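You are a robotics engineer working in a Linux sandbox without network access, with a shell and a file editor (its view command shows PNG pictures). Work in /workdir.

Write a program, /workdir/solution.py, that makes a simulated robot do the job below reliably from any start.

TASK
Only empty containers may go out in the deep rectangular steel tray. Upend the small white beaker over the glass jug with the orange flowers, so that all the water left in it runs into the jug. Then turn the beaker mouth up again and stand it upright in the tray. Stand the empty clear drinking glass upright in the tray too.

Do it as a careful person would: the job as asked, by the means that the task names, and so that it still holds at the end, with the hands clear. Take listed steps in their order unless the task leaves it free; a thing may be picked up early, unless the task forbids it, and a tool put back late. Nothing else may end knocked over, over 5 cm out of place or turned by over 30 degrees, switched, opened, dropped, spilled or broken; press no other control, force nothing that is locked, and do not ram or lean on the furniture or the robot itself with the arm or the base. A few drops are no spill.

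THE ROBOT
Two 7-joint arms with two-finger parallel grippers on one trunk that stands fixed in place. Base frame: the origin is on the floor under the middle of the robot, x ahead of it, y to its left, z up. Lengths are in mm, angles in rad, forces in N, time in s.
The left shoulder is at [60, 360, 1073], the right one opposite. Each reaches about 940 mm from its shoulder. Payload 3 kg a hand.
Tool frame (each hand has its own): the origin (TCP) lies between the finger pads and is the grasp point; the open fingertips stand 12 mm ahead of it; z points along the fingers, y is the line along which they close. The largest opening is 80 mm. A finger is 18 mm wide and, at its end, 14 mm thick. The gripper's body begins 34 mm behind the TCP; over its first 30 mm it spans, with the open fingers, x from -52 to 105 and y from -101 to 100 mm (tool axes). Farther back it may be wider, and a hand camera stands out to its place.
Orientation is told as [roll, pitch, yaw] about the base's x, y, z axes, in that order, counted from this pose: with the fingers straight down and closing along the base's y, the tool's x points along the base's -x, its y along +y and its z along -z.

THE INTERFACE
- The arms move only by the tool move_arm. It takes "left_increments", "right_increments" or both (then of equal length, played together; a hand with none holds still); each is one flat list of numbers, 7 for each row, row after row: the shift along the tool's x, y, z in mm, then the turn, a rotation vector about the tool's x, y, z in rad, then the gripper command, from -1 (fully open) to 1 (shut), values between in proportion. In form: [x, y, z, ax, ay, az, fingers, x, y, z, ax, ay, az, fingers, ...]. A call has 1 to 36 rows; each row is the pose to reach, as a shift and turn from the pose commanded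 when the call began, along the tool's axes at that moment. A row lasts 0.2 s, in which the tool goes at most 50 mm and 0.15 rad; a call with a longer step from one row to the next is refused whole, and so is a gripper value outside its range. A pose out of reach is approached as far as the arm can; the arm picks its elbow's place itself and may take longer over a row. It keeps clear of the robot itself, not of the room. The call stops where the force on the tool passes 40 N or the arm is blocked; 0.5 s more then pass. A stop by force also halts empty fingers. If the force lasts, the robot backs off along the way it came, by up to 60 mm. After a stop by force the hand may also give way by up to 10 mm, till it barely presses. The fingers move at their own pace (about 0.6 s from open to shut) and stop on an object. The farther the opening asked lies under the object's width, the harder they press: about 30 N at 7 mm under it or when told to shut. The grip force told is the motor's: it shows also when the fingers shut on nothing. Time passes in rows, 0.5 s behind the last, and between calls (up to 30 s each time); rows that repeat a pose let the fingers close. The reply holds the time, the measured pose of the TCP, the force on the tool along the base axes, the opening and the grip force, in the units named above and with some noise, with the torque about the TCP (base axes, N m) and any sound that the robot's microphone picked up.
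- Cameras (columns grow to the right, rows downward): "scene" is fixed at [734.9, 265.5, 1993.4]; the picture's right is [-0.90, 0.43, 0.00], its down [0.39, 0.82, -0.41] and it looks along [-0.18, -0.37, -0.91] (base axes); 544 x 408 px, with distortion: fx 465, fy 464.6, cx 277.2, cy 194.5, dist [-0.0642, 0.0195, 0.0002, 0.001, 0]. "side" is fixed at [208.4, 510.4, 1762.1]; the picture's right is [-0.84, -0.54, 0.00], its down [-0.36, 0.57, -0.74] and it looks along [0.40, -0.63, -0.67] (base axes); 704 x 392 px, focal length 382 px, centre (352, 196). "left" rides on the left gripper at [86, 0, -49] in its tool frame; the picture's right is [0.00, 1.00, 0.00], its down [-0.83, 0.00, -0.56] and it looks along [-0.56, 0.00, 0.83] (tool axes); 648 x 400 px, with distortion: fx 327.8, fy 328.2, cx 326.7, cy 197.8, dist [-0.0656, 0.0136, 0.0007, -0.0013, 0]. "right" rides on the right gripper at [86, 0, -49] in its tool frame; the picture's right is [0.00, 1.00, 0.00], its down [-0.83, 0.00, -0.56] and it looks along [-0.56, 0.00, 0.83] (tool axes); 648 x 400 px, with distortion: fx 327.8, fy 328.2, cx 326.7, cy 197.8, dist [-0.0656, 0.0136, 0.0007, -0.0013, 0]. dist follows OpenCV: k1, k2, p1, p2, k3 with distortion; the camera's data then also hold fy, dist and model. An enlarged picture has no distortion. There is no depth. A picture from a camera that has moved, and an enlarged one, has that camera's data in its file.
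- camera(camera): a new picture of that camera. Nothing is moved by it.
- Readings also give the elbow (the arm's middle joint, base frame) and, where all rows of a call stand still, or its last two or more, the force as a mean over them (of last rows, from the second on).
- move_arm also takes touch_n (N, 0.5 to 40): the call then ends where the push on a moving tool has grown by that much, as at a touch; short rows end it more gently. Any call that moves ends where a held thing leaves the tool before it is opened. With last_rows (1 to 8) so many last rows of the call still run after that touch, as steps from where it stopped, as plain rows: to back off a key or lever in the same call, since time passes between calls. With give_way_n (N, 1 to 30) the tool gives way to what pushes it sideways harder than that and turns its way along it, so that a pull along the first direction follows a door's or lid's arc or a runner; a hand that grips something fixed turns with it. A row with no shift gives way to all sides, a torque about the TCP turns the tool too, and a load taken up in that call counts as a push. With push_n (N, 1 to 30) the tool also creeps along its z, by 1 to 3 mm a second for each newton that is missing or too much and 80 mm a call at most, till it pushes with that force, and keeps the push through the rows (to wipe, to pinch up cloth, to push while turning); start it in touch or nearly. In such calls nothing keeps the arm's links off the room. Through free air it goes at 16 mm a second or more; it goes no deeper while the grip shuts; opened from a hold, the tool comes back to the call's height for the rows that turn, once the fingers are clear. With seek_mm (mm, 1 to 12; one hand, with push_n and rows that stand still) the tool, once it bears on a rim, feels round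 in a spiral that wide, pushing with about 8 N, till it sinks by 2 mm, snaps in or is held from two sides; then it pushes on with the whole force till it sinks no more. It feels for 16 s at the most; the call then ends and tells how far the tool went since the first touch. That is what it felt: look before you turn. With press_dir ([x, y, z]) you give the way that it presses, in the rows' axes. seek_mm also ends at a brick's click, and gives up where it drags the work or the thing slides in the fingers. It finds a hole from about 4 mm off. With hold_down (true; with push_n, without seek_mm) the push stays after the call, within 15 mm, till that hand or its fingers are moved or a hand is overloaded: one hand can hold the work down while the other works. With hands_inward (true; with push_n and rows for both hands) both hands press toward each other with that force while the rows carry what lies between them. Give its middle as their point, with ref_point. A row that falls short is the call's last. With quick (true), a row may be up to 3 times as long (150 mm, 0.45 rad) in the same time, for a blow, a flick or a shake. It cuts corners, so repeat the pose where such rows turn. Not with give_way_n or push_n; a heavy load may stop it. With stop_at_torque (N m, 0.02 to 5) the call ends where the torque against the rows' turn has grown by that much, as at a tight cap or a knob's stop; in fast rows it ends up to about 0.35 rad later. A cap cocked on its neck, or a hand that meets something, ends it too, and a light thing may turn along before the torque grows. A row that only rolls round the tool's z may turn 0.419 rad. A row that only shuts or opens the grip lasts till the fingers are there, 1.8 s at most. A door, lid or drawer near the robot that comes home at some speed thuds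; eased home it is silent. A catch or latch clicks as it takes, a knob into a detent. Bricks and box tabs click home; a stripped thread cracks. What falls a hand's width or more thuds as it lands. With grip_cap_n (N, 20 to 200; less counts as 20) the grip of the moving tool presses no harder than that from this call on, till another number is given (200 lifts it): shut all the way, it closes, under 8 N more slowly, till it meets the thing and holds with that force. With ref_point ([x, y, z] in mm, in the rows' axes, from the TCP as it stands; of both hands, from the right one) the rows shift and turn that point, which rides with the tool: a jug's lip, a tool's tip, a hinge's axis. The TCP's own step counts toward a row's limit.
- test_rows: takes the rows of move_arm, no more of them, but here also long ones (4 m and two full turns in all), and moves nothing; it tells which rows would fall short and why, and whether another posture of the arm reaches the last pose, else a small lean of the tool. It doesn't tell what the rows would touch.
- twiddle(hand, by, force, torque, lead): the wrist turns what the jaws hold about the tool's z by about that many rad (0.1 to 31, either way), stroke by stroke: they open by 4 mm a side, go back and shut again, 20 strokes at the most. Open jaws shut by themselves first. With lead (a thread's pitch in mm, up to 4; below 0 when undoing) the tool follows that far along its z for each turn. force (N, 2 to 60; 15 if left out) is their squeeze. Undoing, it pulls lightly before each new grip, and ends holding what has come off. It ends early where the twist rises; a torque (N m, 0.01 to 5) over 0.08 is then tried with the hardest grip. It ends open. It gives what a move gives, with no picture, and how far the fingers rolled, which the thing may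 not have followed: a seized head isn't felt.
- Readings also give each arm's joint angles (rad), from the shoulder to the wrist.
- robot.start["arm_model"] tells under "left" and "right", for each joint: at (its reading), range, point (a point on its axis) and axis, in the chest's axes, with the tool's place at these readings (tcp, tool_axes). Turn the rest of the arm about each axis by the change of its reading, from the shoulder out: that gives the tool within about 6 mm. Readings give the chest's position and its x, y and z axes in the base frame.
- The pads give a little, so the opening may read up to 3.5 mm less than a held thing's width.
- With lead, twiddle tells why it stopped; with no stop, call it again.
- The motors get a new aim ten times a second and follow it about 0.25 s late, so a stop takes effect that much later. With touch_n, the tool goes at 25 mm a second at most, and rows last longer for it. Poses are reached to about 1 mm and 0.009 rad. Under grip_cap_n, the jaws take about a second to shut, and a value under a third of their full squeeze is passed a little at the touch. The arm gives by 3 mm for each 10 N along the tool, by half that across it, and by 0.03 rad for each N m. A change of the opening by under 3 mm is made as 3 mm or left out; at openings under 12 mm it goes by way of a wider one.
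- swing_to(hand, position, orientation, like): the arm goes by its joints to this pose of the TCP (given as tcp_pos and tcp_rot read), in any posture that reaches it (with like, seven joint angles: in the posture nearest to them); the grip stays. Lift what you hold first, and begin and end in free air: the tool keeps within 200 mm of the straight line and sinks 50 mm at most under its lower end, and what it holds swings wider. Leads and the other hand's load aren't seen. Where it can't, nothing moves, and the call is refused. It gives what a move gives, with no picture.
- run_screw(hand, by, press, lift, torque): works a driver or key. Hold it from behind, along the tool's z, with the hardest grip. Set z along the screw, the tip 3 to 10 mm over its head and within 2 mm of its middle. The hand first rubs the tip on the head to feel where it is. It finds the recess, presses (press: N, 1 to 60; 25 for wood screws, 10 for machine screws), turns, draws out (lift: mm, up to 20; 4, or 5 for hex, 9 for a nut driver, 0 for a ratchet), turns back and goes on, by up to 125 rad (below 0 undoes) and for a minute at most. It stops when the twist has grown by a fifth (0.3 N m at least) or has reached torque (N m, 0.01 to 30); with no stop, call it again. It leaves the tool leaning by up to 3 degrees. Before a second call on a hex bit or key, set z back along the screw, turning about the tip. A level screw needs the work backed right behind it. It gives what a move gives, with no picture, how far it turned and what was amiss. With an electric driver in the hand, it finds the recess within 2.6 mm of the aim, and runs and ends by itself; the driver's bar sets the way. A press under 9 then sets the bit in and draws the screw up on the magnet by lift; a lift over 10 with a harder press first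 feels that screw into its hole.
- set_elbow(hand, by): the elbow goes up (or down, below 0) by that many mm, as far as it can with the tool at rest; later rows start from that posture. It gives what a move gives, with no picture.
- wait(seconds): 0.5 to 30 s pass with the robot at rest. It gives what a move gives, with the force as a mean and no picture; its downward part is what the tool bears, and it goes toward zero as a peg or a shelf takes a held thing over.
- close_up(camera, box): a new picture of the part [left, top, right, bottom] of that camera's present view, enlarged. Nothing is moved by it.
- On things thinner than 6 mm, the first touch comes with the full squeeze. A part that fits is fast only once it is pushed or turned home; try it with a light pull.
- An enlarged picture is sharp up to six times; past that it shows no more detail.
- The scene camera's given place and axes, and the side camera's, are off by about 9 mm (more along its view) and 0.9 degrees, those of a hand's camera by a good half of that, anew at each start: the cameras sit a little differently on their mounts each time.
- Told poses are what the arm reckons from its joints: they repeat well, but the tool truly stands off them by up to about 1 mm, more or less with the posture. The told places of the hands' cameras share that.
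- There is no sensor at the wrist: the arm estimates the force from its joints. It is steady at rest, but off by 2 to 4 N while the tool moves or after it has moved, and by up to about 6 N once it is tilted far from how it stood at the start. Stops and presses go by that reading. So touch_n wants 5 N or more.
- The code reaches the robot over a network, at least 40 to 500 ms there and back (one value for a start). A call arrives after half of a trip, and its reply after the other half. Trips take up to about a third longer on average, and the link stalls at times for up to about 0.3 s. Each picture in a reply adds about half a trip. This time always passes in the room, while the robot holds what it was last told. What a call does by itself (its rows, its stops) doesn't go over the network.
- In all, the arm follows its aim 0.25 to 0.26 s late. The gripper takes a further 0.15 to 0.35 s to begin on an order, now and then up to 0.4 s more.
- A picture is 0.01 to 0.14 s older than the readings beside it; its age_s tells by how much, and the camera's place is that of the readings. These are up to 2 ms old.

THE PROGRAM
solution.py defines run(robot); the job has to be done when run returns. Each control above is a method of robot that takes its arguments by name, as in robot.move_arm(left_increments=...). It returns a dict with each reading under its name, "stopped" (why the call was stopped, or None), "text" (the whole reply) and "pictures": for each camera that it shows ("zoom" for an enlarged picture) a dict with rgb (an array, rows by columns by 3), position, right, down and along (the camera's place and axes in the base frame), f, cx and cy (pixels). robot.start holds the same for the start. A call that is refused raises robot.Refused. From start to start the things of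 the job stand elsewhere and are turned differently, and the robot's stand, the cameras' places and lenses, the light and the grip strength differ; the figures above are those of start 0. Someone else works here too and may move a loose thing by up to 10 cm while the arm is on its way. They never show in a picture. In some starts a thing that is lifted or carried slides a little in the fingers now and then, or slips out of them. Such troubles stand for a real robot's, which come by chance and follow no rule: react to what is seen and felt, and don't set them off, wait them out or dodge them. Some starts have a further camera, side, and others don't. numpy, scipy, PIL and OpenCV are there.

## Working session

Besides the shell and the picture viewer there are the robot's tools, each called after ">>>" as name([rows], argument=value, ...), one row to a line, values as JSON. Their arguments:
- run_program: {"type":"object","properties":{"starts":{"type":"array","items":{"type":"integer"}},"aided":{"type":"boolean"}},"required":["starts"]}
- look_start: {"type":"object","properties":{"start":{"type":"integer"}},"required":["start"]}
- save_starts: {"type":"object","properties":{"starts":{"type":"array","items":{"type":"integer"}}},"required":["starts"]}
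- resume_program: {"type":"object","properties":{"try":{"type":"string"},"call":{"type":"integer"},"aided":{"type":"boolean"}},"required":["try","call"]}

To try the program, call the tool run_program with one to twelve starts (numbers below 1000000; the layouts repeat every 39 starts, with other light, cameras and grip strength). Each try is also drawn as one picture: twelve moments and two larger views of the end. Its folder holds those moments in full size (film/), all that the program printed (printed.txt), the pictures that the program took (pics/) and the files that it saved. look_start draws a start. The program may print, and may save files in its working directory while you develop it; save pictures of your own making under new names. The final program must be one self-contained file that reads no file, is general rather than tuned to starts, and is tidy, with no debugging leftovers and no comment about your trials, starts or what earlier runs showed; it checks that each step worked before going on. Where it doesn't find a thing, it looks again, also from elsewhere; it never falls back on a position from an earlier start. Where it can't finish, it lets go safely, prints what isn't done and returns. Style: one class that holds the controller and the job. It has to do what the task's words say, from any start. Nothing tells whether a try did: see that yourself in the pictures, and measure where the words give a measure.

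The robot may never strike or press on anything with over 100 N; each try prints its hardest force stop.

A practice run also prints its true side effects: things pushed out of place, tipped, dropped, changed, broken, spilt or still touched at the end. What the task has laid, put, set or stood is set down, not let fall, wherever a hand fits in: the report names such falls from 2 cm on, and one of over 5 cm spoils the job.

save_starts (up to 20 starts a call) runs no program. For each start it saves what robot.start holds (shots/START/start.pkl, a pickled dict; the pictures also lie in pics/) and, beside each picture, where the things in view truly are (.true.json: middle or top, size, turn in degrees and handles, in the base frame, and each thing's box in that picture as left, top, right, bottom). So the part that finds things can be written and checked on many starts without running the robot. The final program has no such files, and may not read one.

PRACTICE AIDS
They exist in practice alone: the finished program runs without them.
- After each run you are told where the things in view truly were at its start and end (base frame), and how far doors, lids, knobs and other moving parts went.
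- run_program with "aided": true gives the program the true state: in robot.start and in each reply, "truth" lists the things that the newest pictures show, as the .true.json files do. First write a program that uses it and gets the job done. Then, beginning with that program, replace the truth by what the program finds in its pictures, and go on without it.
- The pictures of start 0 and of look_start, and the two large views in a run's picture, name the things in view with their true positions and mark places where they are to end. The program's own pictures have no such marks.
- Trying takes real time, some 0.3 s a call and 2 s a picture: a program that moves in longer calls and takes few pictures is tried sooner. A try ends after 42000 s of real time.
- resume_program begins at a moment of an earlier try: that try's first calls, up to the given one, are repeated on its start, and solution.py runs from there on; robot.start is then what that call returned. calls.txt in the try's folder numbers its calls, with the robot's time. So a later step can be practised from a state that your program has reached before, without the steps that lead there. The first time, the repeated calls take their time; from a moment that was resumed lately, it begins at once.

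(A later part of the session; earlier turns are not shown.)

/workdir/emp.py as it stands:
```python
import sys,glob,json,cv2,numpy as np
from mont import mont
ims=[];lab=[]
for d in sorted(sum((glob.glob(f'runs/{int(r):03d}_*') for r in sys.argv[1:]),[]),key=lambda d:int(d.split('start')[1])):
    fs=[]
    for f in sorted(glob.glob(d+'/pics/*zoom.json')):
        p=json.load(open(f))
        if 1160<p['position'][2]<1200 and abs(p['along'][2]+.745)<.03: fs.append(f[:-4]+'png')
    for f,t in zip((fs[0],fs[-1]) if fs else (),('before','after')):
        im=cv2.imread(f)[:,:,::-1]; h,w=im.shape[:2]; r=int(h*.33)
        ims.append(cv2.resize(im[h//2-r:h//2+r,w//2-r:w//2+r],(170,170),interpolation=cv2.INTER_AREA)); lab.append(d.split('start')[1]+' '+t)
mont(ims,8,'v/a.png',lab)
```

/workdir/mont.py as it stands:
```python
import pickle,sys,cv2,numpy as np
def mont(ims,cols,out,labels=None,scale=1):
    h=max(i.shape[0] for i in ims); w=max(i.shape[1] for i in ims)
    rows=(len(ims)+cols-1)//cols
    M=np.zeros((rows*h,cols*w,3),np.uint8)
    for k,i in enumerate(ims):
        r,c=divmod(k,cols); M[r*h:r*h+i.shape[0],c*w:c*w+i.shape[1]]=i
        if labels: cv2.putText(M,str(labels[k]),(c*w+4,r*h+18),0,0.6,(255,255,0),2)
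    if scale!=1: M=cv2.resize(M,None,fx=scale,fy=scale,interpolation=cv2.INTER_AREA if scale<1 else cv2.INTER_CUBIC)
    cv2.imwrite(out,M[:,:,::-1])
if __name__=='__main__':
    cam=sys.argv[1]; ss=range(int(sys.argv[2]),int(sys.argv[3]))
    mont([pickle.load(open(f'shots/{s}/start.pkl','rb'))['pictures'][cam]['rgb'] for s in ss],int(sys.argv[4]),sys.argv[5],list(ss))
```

```bash
cd /workdir && sed -n 680,1000p solution.py
```

```text
        for distance, end in product(SLOTS[name], sorted((1, -1), key=stretch)):
            slot = middle + end * distance * along
            if norm(slot - other) > SHAPES["beaker"]["rim"] + SHAPES["glass"]["rim"] + 12:
                if plan := self.plan_transfer(name, place, slot, TRAY_FLOOR):
                    return plan
        return None

    def plan_righting(self, name):
        """Hand, path into a grip on a fallen thing, and approach of the side grip it becomes."""
        fallen, (height, ahead, most, slide) = FALLEN[name], SIDE_GRIPS[name].values()
        mouth, options = self.yaw[fallen], []
        point = self.place(name) + (height - SHAPES[name]["height"] / 2) * self.heading(mouth)
        for hand, yaw, lean, spin in product(HANDS, (mouth - np.pi, mouth + np.pi), (most, 0.0),
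                                             np.linspace(-0.28, 0.28, 5)):
            aside, dip = np.arctan2(spin, lean), DOWN + np.hypot(spin, lean)
            pose = np.r_[point, self.top(fallen) + 1, yaw + aside, dip, aside]
            path = [self.shifted(pose, (-x, 0, -ahead - z))
                    for x, z in ((slide, 150), (slide, 110), (slide, 0), (0, 0))]
            reach, bearing = self.from_shoulder(hand, point)
            merit = min(15, *self.hand_room(path[-1], OPEN, name)) + 30 * lean - 10 * abs(spin)
            options.append((merit - abs(yaw - bearing) - 0.01 * reach, hand, path))
        for _, hand, path in sorted(options, key=lambda option: -option[0]):
            if self.path_room(hand, path, OPEN, name) > 1 and self.in_reach(hand, path):
                for place, way in product(self.free_places(name), (INWARD[hand], -INWARD[hand])):
                    for _, approach in sorted(self.side_grips(hand, name, place, way),
                                              key=lambda option: -option[0])[:2]:
                        if self.path_room(hand, approach, OPEN, name) > 8:
                            return hand, path, approach
        raise RuntimeError(f"no hand can pick up the {fallen}")

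    def free_places(self, name):
        """Places with room round them; first those near the thing and away from the edge."""
        across = [self.place(other)[1] for other in THINGS]
        places = np.array(list(product(self.front + np.array([55, 95, 135]),
                                       np.arange(min(across) - 150, max(across) + 150, 35))))
        free = [place for place in places if self.room(np.array([[*place, BENCH]]), name) > 70]
        return sorted(free, key=lambda place: norm(place - self.place(name)) - 1.5 * place[0])

    # ------------------------------------------------------------------ moving

    @staticmethod
    def measured(hand, reading):
        turn = Rotation.from_euler("xyz", reading[hand + "_tcp_rot"]).as_matrix()
        return np.array(reading[hand + "_tcp_pos"]), turn * [-1, 1, -1]

    def width(self, hand):
        return self.reading[hand + "_gripper_width"]

    def rows(self, hand, poses):
        """Rows of move_arm for poses, from where the hand stands; turns may pass half a turn."""
        position, axes = self.measured(hand, self.reading)
        rows, turn = [], np.zeros(3)
        for pose in poses:
            short = Rotation.from_matrix(axes.T @ self.axes(pose)).as_rotvec()
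            long = short * (1 - 2 * np.pi / max(norm(short), 1))
            turn = long if norm(short) > 1 and norm(long - turn) < norm(short - turn) else short
            rows.append([*(pose[:3] - position) @ axes, *turn, 1 - 2 * self.opening[hand] / OPEN])
        return np.array(rows)

    def move(self, hand, path, shift=36, twist=0.13, **options):
        """Follow a path to its end. With touch_n, tell whether a touch ended it early."""
        poses = self.steps([self.pose[hand], *path], shift, twist)
        for first in range(0, len(poses), 34):
            part = poses[first:first + 34]
            rows = self.rows(hand, part)
            if norm(rows[0, 3:6]) > 0.14:
                rows = np.vstack([np.linspace([0] * 6 + [rows[0, 6]], rows[0], 4)[1:3], rows])
            self.reading = self.robot.move_arm(
                **{hand + "_increments": rows.ravel().tolist()}, **options)
            misses = norm(self.rows(hand, part) * [1, 1, 1, 150, 150, 150, 0], axis=1)
            stopped = self.reading["stopped"]
            if stopped or misses[-1] > 14:
                self.pose[hand] = np.r_[self.reading[hand + "_tcp_pos"], part[misses.argmin()][3:]]
                self.check_hold()
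                if stopped and "touch_n" in options:
                    return True
                raise RuntimeError(f"the {hand} arm stopped: {stopped or 'short of its aim'}")
            self.pose[hand] = part[-1]
            self.check_hold()
        return False

    def swing(self, hand, *path):
        """Go by the joints to a path's end, in free air, and into the posture planned for it."""
        pose, postures = path[-1], self.postures(hand, path)
        angles = Rotation.from_matrix(self.axes(pose) * [-1, 1, -1]).as_euler("xyz")
        joints = postures[-1][1].tolist() if postures else self.reading[hand + "_joint angles"]
        try:
            self.reading = self.robot.swing_to(hand=hand, position=pose[:3].tolist(),
                                               orientation=angles.tolist(), like=joints)
        except self.robot.Refused:
            self.move(hand, [pose])
        if self.reading["stopped"]:
            position, axes = self.measured(hand, self.reading)
            yaw, tilt, roll = Rotation.from_matrix(axes).as_euler("ZYZ")
            self.pose[hand] = np.r_[position, yaw, tilt - DOWN, np.copysign(roll, pose[5] or roll)]
            raise RuntimeError(f"the {hand} arm stopped: {self.reading['stopped']}")
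        self.pose[hand] = pose
        self.check_hold()

    def grip(self, hand, opening):
        self.opening[hand] = opening
        row = [0.0] * 6 + [1 - 2 * opening / OPEN]
        self.reading = self.robot.move_arm(**{hand + "_increments": row * 2})

    def check_hold(self):
        if self.held:
            hand, name, _ = self.held
            narrow, wide = TOP_GRIPS[name]["hold"]
            if not narrow < self.width(hand) < wide:
                self.held = None
                self.mean, self.cov = self.restarted(name, self.pose[hand][:2], 2)
                raise RuntimeError(f"the {name} is not in the fingers")

    def take(self, hand, name, stations, *way_in):
        """Look at a thing from each station, then feel the way in and grip it."""
        planned, change = self.place(name), np.zeros(6)
        for station in stations:
            self.move(hand, [station + change], shift=25)
            self.confirm(name, hand)
            change[:2] = self.place(name) - planned
        self.move(hand, [self.shifted(way_in[0] + change, (0, 0, -46))], shift=20)
        if self.move(hand, way_in + change, shift=5, touch_n=10):
            raise RuntimeError(f"the hand met something on its way to the {name}")
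        self.grip(hand, 0)
        self.held = hand, name, self.pose[hand]
        self.check_hold()

    def set_down(self, hand, pose, opening):
        """Lower what the hand holds till it stands, wherever it sits in the fingers, and let go."""
        self.move(hand, [self.at_height(pose, pose[2] + 45)], shift=20)
        last = np.inf
        while self.move(hand, [self.at_height(pose, pose[2] - 8)], shift=2, touch_n=6):
            height = self.pose[hand][2]
            if height < pose[2] + 3 or last - height < 3:
                break
            last = height
        self.held = None
        self.grip(hand, opening)

    def park(self, hand):
        """Go straight up clear of the things, then to rest."""
        pose, rest = self.pose[hand], self.rest[hand]
        if pose[2] < POUR_HEIGHT and pose[4] > 1:
            self.move(hand, [self.at_height(pose, max(pose[2], LIFTS[0])), rest])
        elif pose[2] < POUR_HEIGHT:
            self.move(hand, [self.at_height(pose, CARRY_HEIGHT)])
        if pose is not rest:
            self.swing(hand, rest)

    def make_safe(self):
        """Stand what is held back where it was taken, and take both hands away."""
        if self.held:
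            hand, name, taken = self.held
            pose = self.pose[hand]
            if taken[4] == DOWN:
                height = max(pose[2], LIFTS[1])
                path = [self.at_height(pose, height), self.at_height(taken, height)]
            else:
                path = self.level_carry(hand, np.r_[pose[:4], taken[4:]], taken)
            if norm(pose[:2] - taken[:2]) > 10:
                self.move(hand, path, shift=28)
            self.set_down(hand, taken, TOP_GRIPS[name]["come"])
        for hand in HANDS:
            self.park(hand)
            if self.opening[hand] != OPEN:
                self.grip(hand, OPEN)

    # ----------------------------------------------------------------- the job

    def transfer(self, hand, name, take, put, height, target, floor):
        """Take a thing from above, stand it at target and see it standing there."""
        self.opening[hand] = TOP_GRIPS[name]["come"]
        self.move(hand, [self.at_height(take, height)])
        over_rim = self.at_height(take, self.top(name) + 48)
        self.take(hand, name, [self.shifted(over_rim, (-20, 0, 0))], take)
        first_width = self.width(hand)
        self.move(hand, [self.at_height(self.pose[hand], height)], shift=20)
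        if self.width(hand) < first_width - SLID_WIDTH:
            raise RuntimeError(f"the {name} has slid in the fingers")
        self.move(hand, [self.at_height(put, height)], shift=28)
        if floor == TRAY_FLOOR:
            self.confirm("tray")
        self.set_down(hand, put, TOP_GRIPS[name]["leave"])
        self.floor[name] = floor
        self.mean, self.cov = self.restarted(name, target, 5)
        self.move(hand, [self.at_height(self.pose[hand], height)], shift=20)
        self.confirm(name, hand)
        self.opening[hand] = OPEN
        self.park(hand)

    def stand(self, hand, name, grip, approach):
        """Stand a thing down from a side grip, back away and see it standing."""
        self.set_down(hand, grip, OPEN)
        self.floor[name] = BENCH
        place = self.shifted(grip, (0, 0, SIDE_GRIPS[name]["ahead"]))[:2]
        self.mean, self.cov = self.restarted(name, place, 5)
        before = self.shifted(self.pose[hand], (0, 0, -60))
        self.move(hand, [before, self.at_height(before, approach[1][2])], shift=20)
        self.confirm(name, hand)
        self.move(hand, approach[:1])
        self.park(hand)

    def right(self, name):
        """Pick a fallen thing up and stand it on a free place."""
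        self.floor[FALLEN[name]] = TRAY_FLOOR if self.in_tray(name) else BENCH
        if not self.find(FALLEN[name], span=60):
            raise RuntimeError(f"the {FALLEN[name]} is not seen at rest")
        hand, path, approach = self.plan_righting(name)
        self.move(hand, path[:1])
        self.take(hand, FALLEN[name], path[1:2], *path[2:])
        self.move(hand, [self.at_height(self.pose[hand], LIFTS[0])], shift=20)
        self.park(hand)
        self.swing(hand, approach[0])
        self.held = hand, FALLEN[name], approach[-1]
        self.move(hand, [approach[1], self.at_height(approach[-1], approach[1][2])], shift=25)
        self.stand(hand, name, approach[-1], approach)

    def look_round(self, troubles):
        """See where the things stand now, in doubt by a new survey; right what has fallen."""
        if self.clutter is None or troubles > 2 or not all(map(self.find, THINGS)):
            for name in self.survey(elsewhere=troubles % 2):
                self.spilt |= name == "beaker" and not self.poured
                self.right(name)

    def prepare(self, name, plan_from):
        """The plan for a thing's next step; if its place allows none, stand it elsewhere first."""
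        if plan := plan_from(self.place(name)):
            return plan
        for place in filter(plan_from, self.free_places(name)):
            if move := self.plan_transfer(name, self.place(name), place, BENCH):
                self.transfer(*move)
                if plan := plan_from(self.place(name)):
                    return plan
        self.clutter = None
        raise RuntimeError(f"no hand has a free way with the {name}")

    def pour(self):
        """Upend the beaker over the jug, turn it back and stand it down."""
        if self.poured:
            return
        tippings = self.plan_tippings()
        hand, approach, slant, short = self.prepare(
            "beaker", lambda place: self.plan_pour(place, tippings))
        self.swing(hand, approach[0])
        self.take(hand, "beaker", approach[1:3], approach[3])
        grip, first_width = self.pose[hand], self.width(hand)
        carry = self.level_carry(hand, grip, self.tipping(hand, slant, short)[0])
        self.move(hand, carry, shift=28)
        if abs(self.reading[hand + "_joint angles"][2]) > ELBOW_SWING:
            self.swing(hand, *approach, *carry)
        self.confirm("jug", hand)

        slid = np.clip((self.width(hand) - first_width) / BEAKER_TAPER, -15, 15)
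        tipping = self.tipping(hand, slant, short, slid)
        self.move(hand, tipping[1:3], shift=28, twist=0.1)
        self.move(hand, tipping[3:7], twist=0.05)
        self.move(hand, tipping[7:] + 6 * tipping[-1:], twist=0.1)
        self.poured = True
        self.move(hand, tipping[-2::-1] + carry[::-1])
        self.stand(hand, "beaker", grip, approach)

    def stow(self, *names):
        """Stand those of the things in the tray that are not in it yet."""
        for name in names:
            if not self.in_tray(name):
                self.transfer(*self.prepare(name, lambda place: self.plan_stow(name, place)))

    def attempt(self, step):
        """Do a step after a fresh look; on a trouble, let go safely and begin it anew."""
        for count in range(ATTEMPTS + 1):
            try:
                self.make_safe()
                if count == ATTEMPTS:
                    break
                self.look_round(count)
                step()
                return True
            except (RuntimeError, self.robot.Refused) as trouble:
                print(f"Trouble: {trouble}.")
        return False

    def run(self):
        steps = {"emptying the beaker into the jug": self.pour,
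                 "standing the beaker in the tray": lambda: self.stow("beaker"),
                 "standing the glass in the tray": lambda: self.stow("beaker", "glass"),
                 "seeing both upright in the tray": lambda: self.stow("beaker", "glass")}
        undone = list(steps)
        while undone and self.attempt(steps[undone[0]]):
            undone.pop(0)
        if self.spilt:
            undone.insert(0, "getting all the water into the jug, as the beaker fell over")
        if undone:
            print("Not done: " + "; ".join(undone) + ".")
        else:
            print("Done: the beaker is emptied and stands in the tray with the glass.")


def run(robot):
    Job(robot).run()
```

>>> run_program(starts=[79,80,81,82,83,84,85,86,87,88,89,90])

```text
start 79: the program ran to its end; ended at 294 s after 182 calls; force stops 0; side effects: none; picture: runs/028_start79/film.png
truly, at the start (base frame, mm): beaker of detergent middle [529.0, -200.0, 978.0], turned 139.0 degrees; glass jug middle [870.0, 62.0, 1023.0], turned -90.0 degrees; wash tray top [665.0, 88.0, 944.0], turned 5.0 degrees; tumbler middle [589.0, 355.0, 986.0], turned 108.0 degrees
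truly, at the end (base frame, mm): beaker of detergent middle [614.0, 87.0, 982.0], turned 169.0 degrees; glass jug middle [870.0, 62.0, 1023.0], turned -90.0 degrees; wash tray top [665.0, 88.0, 944.0], turned 5.0 degrees; tumbler middle [708.0, 90.0, 990.0], turned 75.0 degrees
truly, parts that move: degreaser spray trigger turns from 0 (shut) to 20 (open) degrees: -0 at the start, -0 to -0 on the way, -0 at the end; phone side key slides from 0 (shut) to 1 (open) mm: -0 at the start, -0 to -0 on the way, -0 at the end; parts scale tare button slides from 0 (shut) to 2 (open) mm: -0 at the start, -0 to -0 on the way, -0 at the end
Trouble: the beaker is not seen where it was expected.
Done: the beaker is emptied and stands in the tray with the glass.

start 80: the program ran to its end; ended at 687 s after 360 calls; force stops 0; side effects: detergent cup tipped; picture: runs/028_start80/film.png
truly, at the start (base frame, mm): beaker of detergent middle [551.0, -336.0, 978.0], turned -168.0 degrees; glass jug middle [878.0, 1.0, 1023.0], turned -79.0 degrees; wash tray top [622.0, 46.0, 944.0], turned 87.0 degrees; tumbler middle [688.0, 321.0, 986.0], turned 159.0 degrees
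truly, at the end (base frame, mm): beaker of detergent middle [594.0, -357.0, 26.0], turned -120.0 degrees; glass jug middle [878.0, 1.0, 1023.0], turned -79.0 degrees; wash tray top [622.0, 46.0, 944.0], turned 87.0 degrees; tumbler middle [688.0, 321.0, 986.0], turned 159.0 degrees
truly, parts that move: parts scale tare button slides from 0 (shut) to 2 (open) mm: -0 at the start, -0 to -0 on the way, -0 at the end; degreaser spray trigger turns from 0 (shut) to 20 (open) degrees: -0 at the start, -0 to -0 on the way, -0 at the end
Trouble: the beaker is not in the fingers.
Trouble: the right arm stopped: stopped (right hand): the held thing left the tool; the commanded pose is now the measured one.
Trouble: the beaker is not seen on the bench.
Trouble: the beaker is not seen on the bench.
Trouble: the beaker is not seen on the bench.
Trouble: the beaker is not seen on the bench.
Not done: emptying the beaker into the jug; standing the beaker in the tray; standing the glass in the tray; seeing both upright in the tray.

start 81: the program ran to its end; ended at 255 s after 157 calls; force stops 0; side effects: none; picture: runs/028_start81/film.png
truly, at the start (base frame, mm): beaker of detergent middle [632.0, -277.0, 978.0], turned 47.0 degrees; glass jug middle [862.0, 123.0, 1023.0], turned -173.0 degrees; wash tray top [625.0, 6.0, 944.0], turned -8.0 degrees; tumbler middle [555.0, 280.0, 986.0], turned 151.0 degrees
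truly, at the end (base frame, mm): beaker of detergent middle [572.0, 16.0, 982.0], turned 63.0 degrees; glass jug middle [862.0, 123.0, 1023.0], turned -173.0 degrees; wash tray top [625.0, 6.0, 944.0], turned -8.0 degrees; tumbler middle [665.0, -1.0, 990.0], turned 105.0 degrees
truly, parts that move: degreaser spray trigger turns from 0 (shut) to 20 (open) degrees: -0 at the start, -0 to -0 on the way, -0 at the end; parts scale tare button slides from 0 (shut) to 2 (open) mm: -0 at the start, -0 to -0 on the way, -0 at the end
Done: the beaker is emptied and stands in the tray with the glass.

start 82: the program ran to its end; ended at 255 s after 170 calls; force stops 0; side effects: none; picture: runs/028_start82/film.png
truly, at the start (base frame, mm): beaker of detergent middle [576.0, -209.0, 978.0], turned -80.0 degrees; glass jug middle [890.0, 46.0, 1023.0], turned 106.0 degrees; wash tray top [626.0, 50.0, 944.0], turned 126.0 degrees; tumbler middle [590.0, 329.0, 986.0], turned -114.0 degrees
truly, at the end (base frame, mm): beaker of detergent middle [596.0, 89.0, 982.0], turned 1.0 degrees; glass jug middle [890.0, 46.0, 1023.0], turned 106.0 degrees; wash tray top [626.0, 50.0, 944.0], turned 126.0 degrees; tumbler middle [652.0, 17.0, 990.0], turned -121.0 degrees
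truly, parts that move: parts scale tare button slides from 0 (shut) to 2 (open) mm: -0 at the start, -0 to -0 on the way, -0 at the end; degreaser spray trigger turns from 0 (shut) to 20 (open) degrees: -0 at the start, -0 to -0 on the way, -0 at the end
Done: the beaker is emptied and stands in the tray with the glass.

start 83: the program ran to its end; ended at 263 s after 155 calls; force stops 0; side effects: none; picture: runs/028_start83/film.png
truly, at the start (base frame, mm): beaker of detergent middle [562.0, -405.0, 978.0], turned -8.0 degrees; glass jug middle [855.0, -31.0, 1023.0], turned 177.0 degrees; wash tray top [581.0, -74.0, 944.0], turned -169.0 degrees; tumbler middle [572.0, 276.0, 986.0], turned -67.0 degrees
truly, at the end (base frame, mm): beaker of detergent middle [632.0, -63.0, 982.0], turned 37.0 degrees; glass jug middle [855.0, -31.0, 1023.0], turned 177.0 degrees; wash tray top [581.0, -74.0, 944.0], turned -169.0 degrees; tumbler middle [539.0, -81.0, 990.0], turned -101.0 degrees
truly, parts that move: degreaser spray trigger turns from 0 (shut) to 20 (open) degrees: -0 at the start, -0 to -0 on the way, -0 at the end; parts scale tare button slides from 0 (shut) to 2 (open) mm: -0 at the start, -0 to -0 on the way, -0 at the end; start key of the bath slides from 0 (shut) to 2 (open) mm: -0 at the start, -0 to -0 on the way, -0 at the end; phone side key slides from 0 (shut) to 1 (open) mm: -0 at the start, -0 to -0 on the way, -0 at the end
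Done: the beaker is emptied and stands in the tray with the glass.

start 84: the program ran to its end; ended at 281 s after 155 calls; force stops 0; side effects: none; picture: runs/028_start84/film.png
truly, at the start (base frame, mm): beaker of detergent middle [493.0, -241.0, 978.0], turned -91.0 degrees; glass jug middle [855.0, -11.0, 1023.0], turned 178.0 degrees; wash tray top [529.0, -48.0, 944.0], turned 48.0 degrees; tumbler middle [434.0, 245.0, 986.0], turned 122.0 degrees
truly, at the end (base frame, mm): beaker of detergent middle [494.0, -86.0, 982.0], turned -142.0 degrees; glass jug middle [855.0, -11.0, 1023.0], turned 178.0 degrees; wash tray top [529.0, -48.0, 944.0], turned 48.0 degrees; tumbler middle [558.0, -18.0, 990.0], turned 125.0 degrees
truly, parts that move: degreaser spray trigger turns from 0 (shut) to 20 (open) degrees: -0 at the start, -0 to -0 on the way, -0 at the end
Done: the beaker is emptied and stands in the tray with the glass.

start 85: the program ran to its end; ended at 246 s after 174 calls; force stops 0; side effects: none; picture: runs/028_start85/film.png
truly, at the start (base frame, mm): beaker of detergent middle [488.0, -368.0, 978.0], turned -159.0 degrees; glass jug middle [753.0, 49.0, 1023.0], turned -79.0 degrees; wash tray top [492.0, -183.0, 944.0], turned -89.0 degrees; tumbler middle [534.0, 371.0, 986.0], turned -29.0 degrees
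truly, at the end (base frame, mm): beaker of detergent middle [492.0, -233.0, 982.0], turned 178.0 degrees; glass jug middle [753.0, 49.0, 1023.0], turned -79.0 degrees; wash tray top [492.0, -183.0, 944.0], turned -89.0 degrees; tumbler middle [491.0, -135.0, 990.0], turned -85.0 degrees
truly, parts that move: degreaser spray trigger turns from 0 (shut) to 20 (open) degrees: -0 at the start, -0 to -0 on the way, -0 at the end; parts scale tare button slides from 0 (shut) to 2 (open) mm: -0 at the start, -0 to -0 on the way, -0 at the end; phone side key slides from 0 (shut) to 1 (open) mm: -0 at the start, -0 to -0 on the way, -0 at the end
Trouble: the glass is not seen where it was expected.
Done: the beaker is emptied and stands in the tray with the glass.

start 86: the program ran to its end; ended at 232 s after 153 calls; force stops 0; side effects: none; picture: runs/028_start86/film.png
truly, at the start (base frame, mm): beaker of detergent middle [498.0, -159.0, 978.0], turned 67.0 degrees; glass jug middle [858.0, -12.0, 1023.0], turned 91.0 degrees; wash tray top [551.0, 66.0, 944.0], turned -165.0 degrees; tumbler middle [590.0, 410.0, 986.0], turned -37.0 degrees
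truly, at the end (base frame, mm): beaker of detergent middle [501.0, 53.0, 982.0], turned 51.0 degrees; glass jug middle [858.0, -12.0, 1023.0], turned 91.0 degrees; wash tray top [551.0, 66.0, 944.0], turned -165.0 degrees; tumbler middle [591.0, 76.0, 990.0], turned -71.0 degrees
truly, parts that move: degreaser spray trigger turns from 0 (shut) to 20 (open) degrees: -0 at the start, -0 to -0 on the way, -0 at the end
Done: the beaker is emptied and stands in the tray with the glass.

start 87: the program ran to its end; ended at 460 s after 288 calls; force stops 0; side effects: none; picture: runs/028_start87/film.png
truly, at the start (base frame, mm): beaker of detergent middle [534.0, -327.0, 978.0], turned -44.0 degrees; glass jug middle [855.0, 22.0, 1023.0], turned 93.0 degrees; wash tray top [590.0, -28.0, 944.0], turned 170.0 degrees; tumbler middle [517.0, 251.0, 986.0], turned 102.0 degrees; steel wash tray middle [590.0, -28.0, 977.0], turned 170.0 degrees
truly, at the end (base frame, mm): beaker of detergent middle [641.0, -36.0, 982.0], turned -19.0 degrees; glass jug middle [855.0, 22.0, 1023.0], turned 93.0 degrees; wash tray top [590.0, -28.0, 944.0], turned 170.0 degrees; tumbler middle [549.0, -16.0, 990.0], turned 70.0 degrees
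truly, parts that move: degreaser spray trigger turns from 0 (shut) to 20 (open) degrees: -0 at the start, -0 to -0 on the way, -0 at the end; parts scale tare button slides from 0 (shut) to 2 (open) mm: -0 at the start, -0 to -0 on the way, -0 at the end; phone side key slides from 0 (shut) to 1 (open) mm: -0 at the start, -0 to -0 on the way, -0 at the end
Trouble: the beaker is not in the fingers.
Done: the beaker is emptied and stands in the tray with the glass.

start 88: the program ran to its end; ended at 240 s after 152 calls; force stops 0; side effects: none; picture: runs/028_start88/film.png
truly, at the start (base frame, mm): beaker of detergent middle [540.0, -101.0, 978.0], turned 5.0 degrees; glass jug middle [910.0, -45.0, 1023.0], turned 88.0 degrees; wash tray top [740.0, -50.0, 944.0], turned -92.0 degrees; tumbler middle [558.0, 120.0, 986.0], turned -108.0 degrees
truly, at the end (base frame, mm): beaker of detergent middle [735.0, -101.0, 982.0], turned 30.0 degrees; glass jug middle [910.0, -45.0, 1023.0], turned 88.0 degrees; wash tray top [740.0, -50.0, 944.0], turned -92.0 degrees; tumbler middle [738.0, -4.0, 990.0], turned 145.0 degrees
truly, parts that move: degreaser spray trigger turns from 0 (shut) to 20 (open) degrees: -0 at the start, -0 to -0 on the way, -0 at the end; phone side key slides from 0 (shut) to 1 (open) mm: -0 at the start, -0 to -0 on the way, -0 at the end
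Done: the beaker is emptied and stands in the tray with the glass.

start 89: the program ran to its end; ended at 272 s after 187 calls; force stops 0; side effects: none; picture: runs/028_start89/film.png
truly, at the start (base frame, mm): beaker of detergent middle [665.0, -355.0, 978.0], turned 151.0 degrees; glass jug middle [834.0, 56.0, 1023.0], turned 14.0 degrees; wash tray top [575.0, -41.0, 944.0], turned 5.0 degrees; tumbler middle [563.0, 343.0, 986.0], turned 149.0 degrees
truly, at the end (base frame, mm): beaker of detergent middle [629.0, -37.0, 982.0], turned -179.0 degrees; glass jug middle [834.0, 56.0, 1023.0], turned 14.0 degrees; wash tray top [575.0, -41.0, 944.0], turned 5.0 degrees; tumbler middle [534.0, -42.0, 990.0], turned 112.0 degrees
truly, parts that move: degreaser spray trigger turns from 0 (shut) to 20 (open) degrees: -0 at the start, -0 to -0 on the way, -0 at the end; parts scale tare button slides from 0 (shut) to 2 (open) mm: -0 at the start, -0 to -0 on the way, -0 at the end; start key of the bath slides from 0 (shut) to 2 (open) mm: -0 at the start, -0 to -0 on the way, -0 at the end; time dial of the bath turns from 0 (shut) to 108 (open) degrees: 0 at the start, 0 to 0 on the way, 0 at the end
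Trouble: the beaker is not seen where it was expected.
Done: the beaker is emptied and stands in the tray with the glass.

start 90: the program ran to its end; ended at 398 s after 295 calls; force stops 0; side effects: none; picture: runs/028_start90/film.png
truly, at the start (base frame, mm): beaker of detergent middle [634.0, -303.0, 978.0], turned -172.0 degrees; glass jug middle [891.0, 13.0, 1023.0], turned -95.0 degrees; wash tray top [629.0, 91.0, 944.0], turned 13.0 degrees; tumbler middle [638.0, 358.0, 986.0], turned -81.0 degrees
truly, at the end (base frame, mm): beaker of detergent middle [577.0, 78.0, 982.0], turned 178.0 degrees; glass jug middle [891.0, 13.0, 1023.0], turned -95.0 degrees; wash tray top [629.0, 91.0, 944.0], turned 13.0 degrees; tumbler middle [671.0, 97.0, 990.0], turned -116.0 degrees
truly, parts that move: parts scale tare button slides from 0 (shut) to 2 (open) mm: -0 at the start, -0 to -0 on the way, -0 at the end; degreaser spray trigger turns from 0 (shut) to 20 (open) degrees: -0 at the start, -0 to -0 on the way, -0 at the end; start key of the bath slides from 0 (shut) to 2 (open) mm: -0 at the start, -0 to -0 on the way, -0 at the end
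Trouble: the beaker is not in the fingers.
Trouble: the fallen beaker is not in the fingers.
Done: the beaker is emptied and stands in the tray with the glass.
```

```bash
cd /workdir && md5sum main.py solution.py && python emp.py 28; ls runs/028_start80 runs/028_start80/film; cat runs/028_start80/printed.txt; sed -n 1,140p runs/028_start80/calls.txt | cut -c1-200
```

```text
401c96c0ac4145f5a6df91bacb7457be  main.py
401c96c0ac4145f5a6df91bacb7457be  solution.py
runs/028_start80:
calls.txt
film
film.png
pics
printed.txt
solution.py

runs/028_start80/film:
00_0s.png
01_30s.png
02_78s.png
03_112s.png
04_146s.png
05_189s.png
06_246s.png
07_307s.png
08_374s.png
09_476s.png
10_588s.png
11_687s.png
Trouble: the beaker is not in the fingers.
Trouble: the right arm stopped: stopped (right hand): the held thing left the tool; the commanded pose is now the measured one.
Trouble: the beaker is not seen on the bench.
Trouble: the beaker is not seen on the bench.
Trouble: the beaker is not seen on the bench.
Trouble: the beaker is not seen on the bench.
Not done: emptying the beaker into the jug; standing the beaker in the tray; standing the glass in the tray; seeing both upright in the tray.
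1 2.0 s swing_to
2 3.9 s swing_to
3 5.4 s move_arm
4 5.8 s camera
5 7.4 s move_arm
6 7.8 s camera
7 9.4 s move_arm
8 9.8 s camera
9 14.7 s move_arm
10 15.2 s camera
11 19.3 s move_arm
12 19.7 s camera
13 25.1 s swing_to
14 26.6 s move_arm
15 27.0 s camera
16 28.6 s move_arm
17 28.9 s camera
18 30.5 s move_arm
19 30.9 s camera
20 35.9 s move_arm
21 36.3 s camera
22 40.4 s move_arm
23 40.8 s camera
24 46.2 s swing_to
25 46.6 s camera
26 47.2 s camera
27 77.8 s close_up
28 78.9 s close_up
29 79.9 s close_up
30 80.9 s close_up
31 86.5 s close_up
32 87.5 s close_up
33 88.5 s close_up
34 89.5 s close_up
35 93.8 s close_up
36 94.5 s close_up
37 95.2 s close_up
38 95.8 s close_up
39 100.2 s close_up
40 100.8 s close_up
41 101.5 s close_up
42 102.1 s close_up
43 106.0 s close_up
44 106.7 s close_up
45 107.3 s close_up
46 107.9 s close_up
47 112.4 s test_rows
48 113.4 s test_rows
49 113.9 s test_rows
50 117.1 s swing_to
51 119.4 s move_arm
52 119.9 s close_up
53 121.8 s move_arm
54 122.2 s close_up
55 123.6 s move_arm
56 126.5 s move_arm
57 128.7 s move_arm
58 133.7 s move_arm
59 134.1 s close_up
60 134.8 s close_up
61 138.5 s move_arm
62 146.1 s move_arm
63 151.8 s move_arm
64 160.3 s move_arm
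65 165.0 s move_arm
66 166.0 s swing_to
67 169.4 s swing_to
68 171.3 s move_arm
69 171.7 s close_up
70 172.8 s close_up
71 173.9 s close_up
72 174.9 s close_up
73 176.0 s close_up
74 176.7 s close_up
75 177.3 s close_up
76 178.0 s close_up
77 179.7 s move_arm
78 180.2 s camera
79 181.7 s move_arm
80 182.1 s camera
81 183.7 s move_arm
82 184.1 s camera
83 189.0 s move_arm
84 189.4 s camera
85 193.5 s move_arm
86 193.9 s camera
87 199.3 s swing_to
88 200.9 s move_arm
89 201.3 s camera
90 202.8 s move_arm
91 203.3 s camera
92 204.8 s move_arm
93 205.2 s camera
94 210.2 s move_arm
95 210.6 s camera
96 214.7 s move_arm
97 215.2 s camera
98 220.5 s swing_to
99 220.9 s camera
100 221.6 s camera
101 246.3 s close_up
102 247.4 s close_up
103 248.4 s close_up
104 249.4 s close_up
105 254.3 s close_up
106 254.9 s close_up
107 255.6 s close_up
108 256.2 s close_up
109 257.0 s close_up
110 257.6 s close_up
111 258.3 s close_up
112 259.0 s close_up
113 259.7 s close_up
114 260.3 s close_up
115 260.9 s close_up
116 261.7 s close_up
117 263.0 s close_up
118 264.4 s close_up
119 265.8 s close_up
120 267.1 s close_up
121 268.4 s close_up
122 269.7 s close_up
123 271.0 s close_up
124 272.5 s close_up
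125 273.8 s close_up
126 275.2 s close_up
127 276.6 s close_up
128 277.9 s close_up
129 279.4 s close_up
130 281.1 s close_up
131 282.4 s close_up
132 283.7 s close_up
133 285.2 s close_up
134 286.7 s close_up
135 288.0 s close_up
136 289.5 s close_up
137 291.0 s close_up
138 293.0 s close_up
139 294.3 s close_up
140 295.8 s close_up
```

View /workdir/runs/028_start80/film.png

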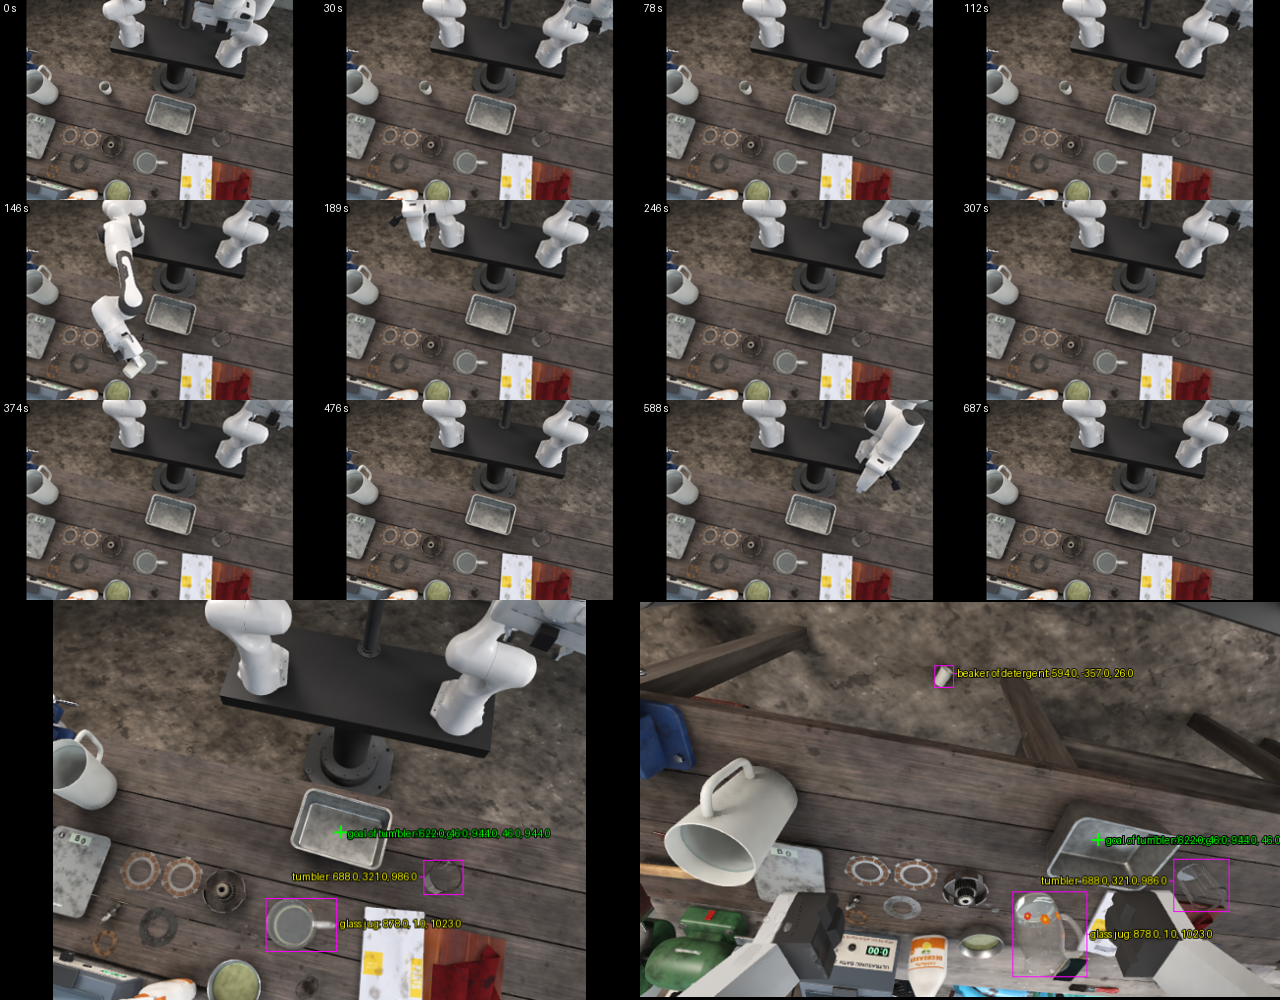

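```bash
cd /workdir && cat probe.py; echo ------; cat > solution.py <<'EOF'
import numpy as np
from PIL import Image
def run(robot):
    r = robot.start
    print(r["text"][:1500])
    for cam in ("right", "scene"):
        p = robot.camera(camera=cam)
        print([ (t.get("name"), {k: v for k, v in t.items() if k not in ("name","box")}) for t in p.get("truth", []) if "beaker" in str(t.get("name")) ])
    print(p["right_gripper_width"], p["right_gripper_force"], p["right_tcp_pos"], p["right_tcp_rot"])
EOF
for s in 87 90; do echo == $s; sed -n 40,80p runs/028_start$s/calls.txt | tr '\n' ';'; echo; done
```

```text
def run(robot):
    j=Job(robot); h='right'; R=robot.start
    def show():
        r=robot.camera(camera=h); robot.camera(camera='left'); R=j.reading
        print([t.get('centre') for t in r.get('truth',[]) if 'beaker' in t['name']], R[h+'_tcp_pos'], R[h+'_gripper_width'], R[h+'_wrist_force'],R['stopped'],[(k,v) for k,v in R.items() if k not in robot.start])
    p,A=j.measured(h,R); y,t,ro=Rotation.from_matrix(A).as_euler('ZYZ'); j.pose[h]=np.r_[p,y,t-DOWN,ro]; j.opening[h]=0
    show()
    try: j.move(h,[j.at_height(j.pose[h],1037)],shift=20)
    except RuntimeError as e: print(e)
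    show(); print(j.reading['text'][-500:])
------
== 87
40 87.8 s close_up;41 88.1 s close_up;42 88.4 s close_up;43 92.6 s test_rows;44 93.2 s test_rows;45 93.4 s test_rows;46 93.8 s test_rows;47 96.7 s swing_to;48 98.8 s move_arm;49 99.0 s close_up;50 100.9 s move_arm;51 101.1 s close_up;52 102.1 s move_arm;53 104.8 s move_arm;54 106.8 s move_arm;55 112.7 s move_arm;56 112.9 s close_up;57 116.5 s move_arm;58 123.8 s move_arm;59 129.2 s move_arm;60 136.9 s move_arm;61 140.8 s move_arm;62 143.9 s move_arm;63 149.9 s move_arm;64 151.2 s move_arm;65 153.5 s move_arm;66 153.7 s close_up;67 155.9 s move_arm;68 158.9 s swing_to;69 159.1 s close_up;70 159.8 s close_up;71 160.5 s close_up;72 161.2 s close_up;73 161.9 s close_up;74 162.2 s close_up;75 162.5 s close_up;76 162.8 s close_up;77 163.2 s close_up;78 163.6 s close_up;79 163.9 s close_up;80 164.2 s close_up;
== 90
40 82.6 s close_up;41 82.7 s close_up;42 82.8 s close_up;43 86.7 s test_rows;44 87.3 s test_rows;45 87.5 s test_rows;46 91.3 s swing_to;47 93.2 s move_arm;48 93.3 s close_up;49 94.7 s move_arm;50 94.7 s close_up;51 95.5 s move_arm;52 98.1 s move_arm;53 100.0 s move_arm;54 104.5 s move_arm;55 104.6 s close_up;56 107.8 s move_arm;57 115.0 s move_arm;58 120.3 s move_arm;59 127.8 s move_arm;60 131.6 s move_arm;61 134.6 s move_arm;62 140.5 s move_arm;63 142.1 s move_arm;64 144.4 s move_arm;65 144.5 s close_up;66 146.5 s move_arm;67 149.5 s swing_to;68 149.6 s close_up;69 150.1 s close_up;70 150.6 s close_up;71 151.1 s close_up;72 151.7 s close_up;73 151.8 s close_up;74 151.9 s close_up;75 152.1 s close_up;76 152.2 s close_up;77 152.3 s close_up;78 152.4 s close_up;79 152.5 s close_up;80 152.6 s close_up;
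```

>>> resume_program(try="028_start80", call=64, aided=true)

```text
start 80: the program crashed; ended at 162 s after 2 calls; force stops 0; side effects: detergent cup is still touched; picture: runs/029_start80/film.png
truly, at the start (base frame, mm): beaker of detergent middle [551.0, -336.0, 978.0], turned -168.0 degrees; glass jug middle [878.0, 1.0, 1023.0], turned -79.0 degrees; wash tray top [622.0, 46.0, 944.0], turned 87.0 degrees; tumbler middle [688.0, 321.0, 986.0], turned 159.0 degrees
truly, at the end (base frame, mm): beaker of detergent middle [841.0, -65.0, 1227.0], turned -159.0 degrees; glass jug middle [878.0, 1.0, 1023.0], turned -79.0 degrees; wash tray top [622.0, 46.0, 944.0], turned 87.0 degrees; tumbler middle [688.0, 321.0, 986.0], turned 159.0 degrees; degreaser spray trigger middle [1087.0, -231.0, 1165.0], turned to -0.0 degrees (shut 0.0, open 20.0); empty clutch basket middle [840.0, -215.0, 966.0], turned -90.0 degrees; oil dish middle [1055.0, -125.0, 957.0], turned -90.0 degrees; steel wash tray middle [622.0, 46.0, 977.0], turned 87.0 degrees; degreaser spray middle [1100.0, -265.0, 1075.0], turned -70.0 degrees; cork-lined clutch plate middle [830.0, -340.0, 942.0], turned -60.0 degrees; white carrier bag middle [918.0, 238.0, 952.0]; new toothed clutch plate middle [965.0, -360.0, 941.0], turned -90.0 degrees
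truly, parts that move: parts scale tare button slides from 0 (shut) to 2 (open) mm: -0 at the start, -0 to -0 on the way, -0 at the end; degreaser spray trigger turns from 0 (shut) to 20 (open) degrees: -0 at the start, -0 to -0 on the way, -0 at the end
time_s: 160.3
left_tcp_pos: [299.8, 330.1, 1430.1]
left_tcp_rot: [-0.002, 0.002, -0.201]
left_wrist_force: [0.0, 0.5, 1.6]
left_torque: [0.09, -0.18, 0.31]
left_gripper_width: 80.1
left_gripper_force: 0.1
left_joint angles: [0.106, -0.679, 0.007, 1.716, 0.007, 2.107, -0.086]
left_elbow: [-73.0, 374.0, 1370.9]
right_tcp_pos: [839.4, -65.3, 1237.9]
right_tcp_rot: [0.017, 1.323, -2.332]
right_wrist_force: [0.4, 0.7, -0.2]
right_torque: [0.04, -0.14, 0.05]
right_gripper_width: 53.5
right_gripper_force: 32.4
right_joint angles: [0.234, 0.503, 0.175, 1.33, 1.45, 0.37, 1.504]
right_elbow: [274.1, -294.1, 1311.1]
right joints allow a turn about the tool's z of: [0.524, -5.236]
chest position: [-0.1, -0.1, 1073.0]
chest axes: [[1.0, 0.0, 0.0001], [0.0, 1.0, 0.0], [-0.0001, 0.0, 1.0]]
[('beaker of detergent', {'centre': [841.0, -65.0, 1227.0], 'size': [58.0, 57.0, 75.0], 'yaw': -159.0, 'tilt': 4, 'foot_top_z': [1187.0, 1267.0]})]
[('beaker of detergent', {'centre': [841.0, -65.0, 1227.0], 'size': [58.0, 57.0, 75.0], 'yaw': -159.0, 'tilt': 4, 'foot_top_z': [1187.0, 1267.0]})]
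Traceback (most recent call last):
  File "solution.py", line 9, in run
    print(p["right_gripper_width"], p["right_gripper_force"], p["right_tcp_pos"], p["right_tcp_rot"])
          ~^^^^^^^^^^^^^^^^^^^^^^^
KeyError: 'right_gripper_width'
```

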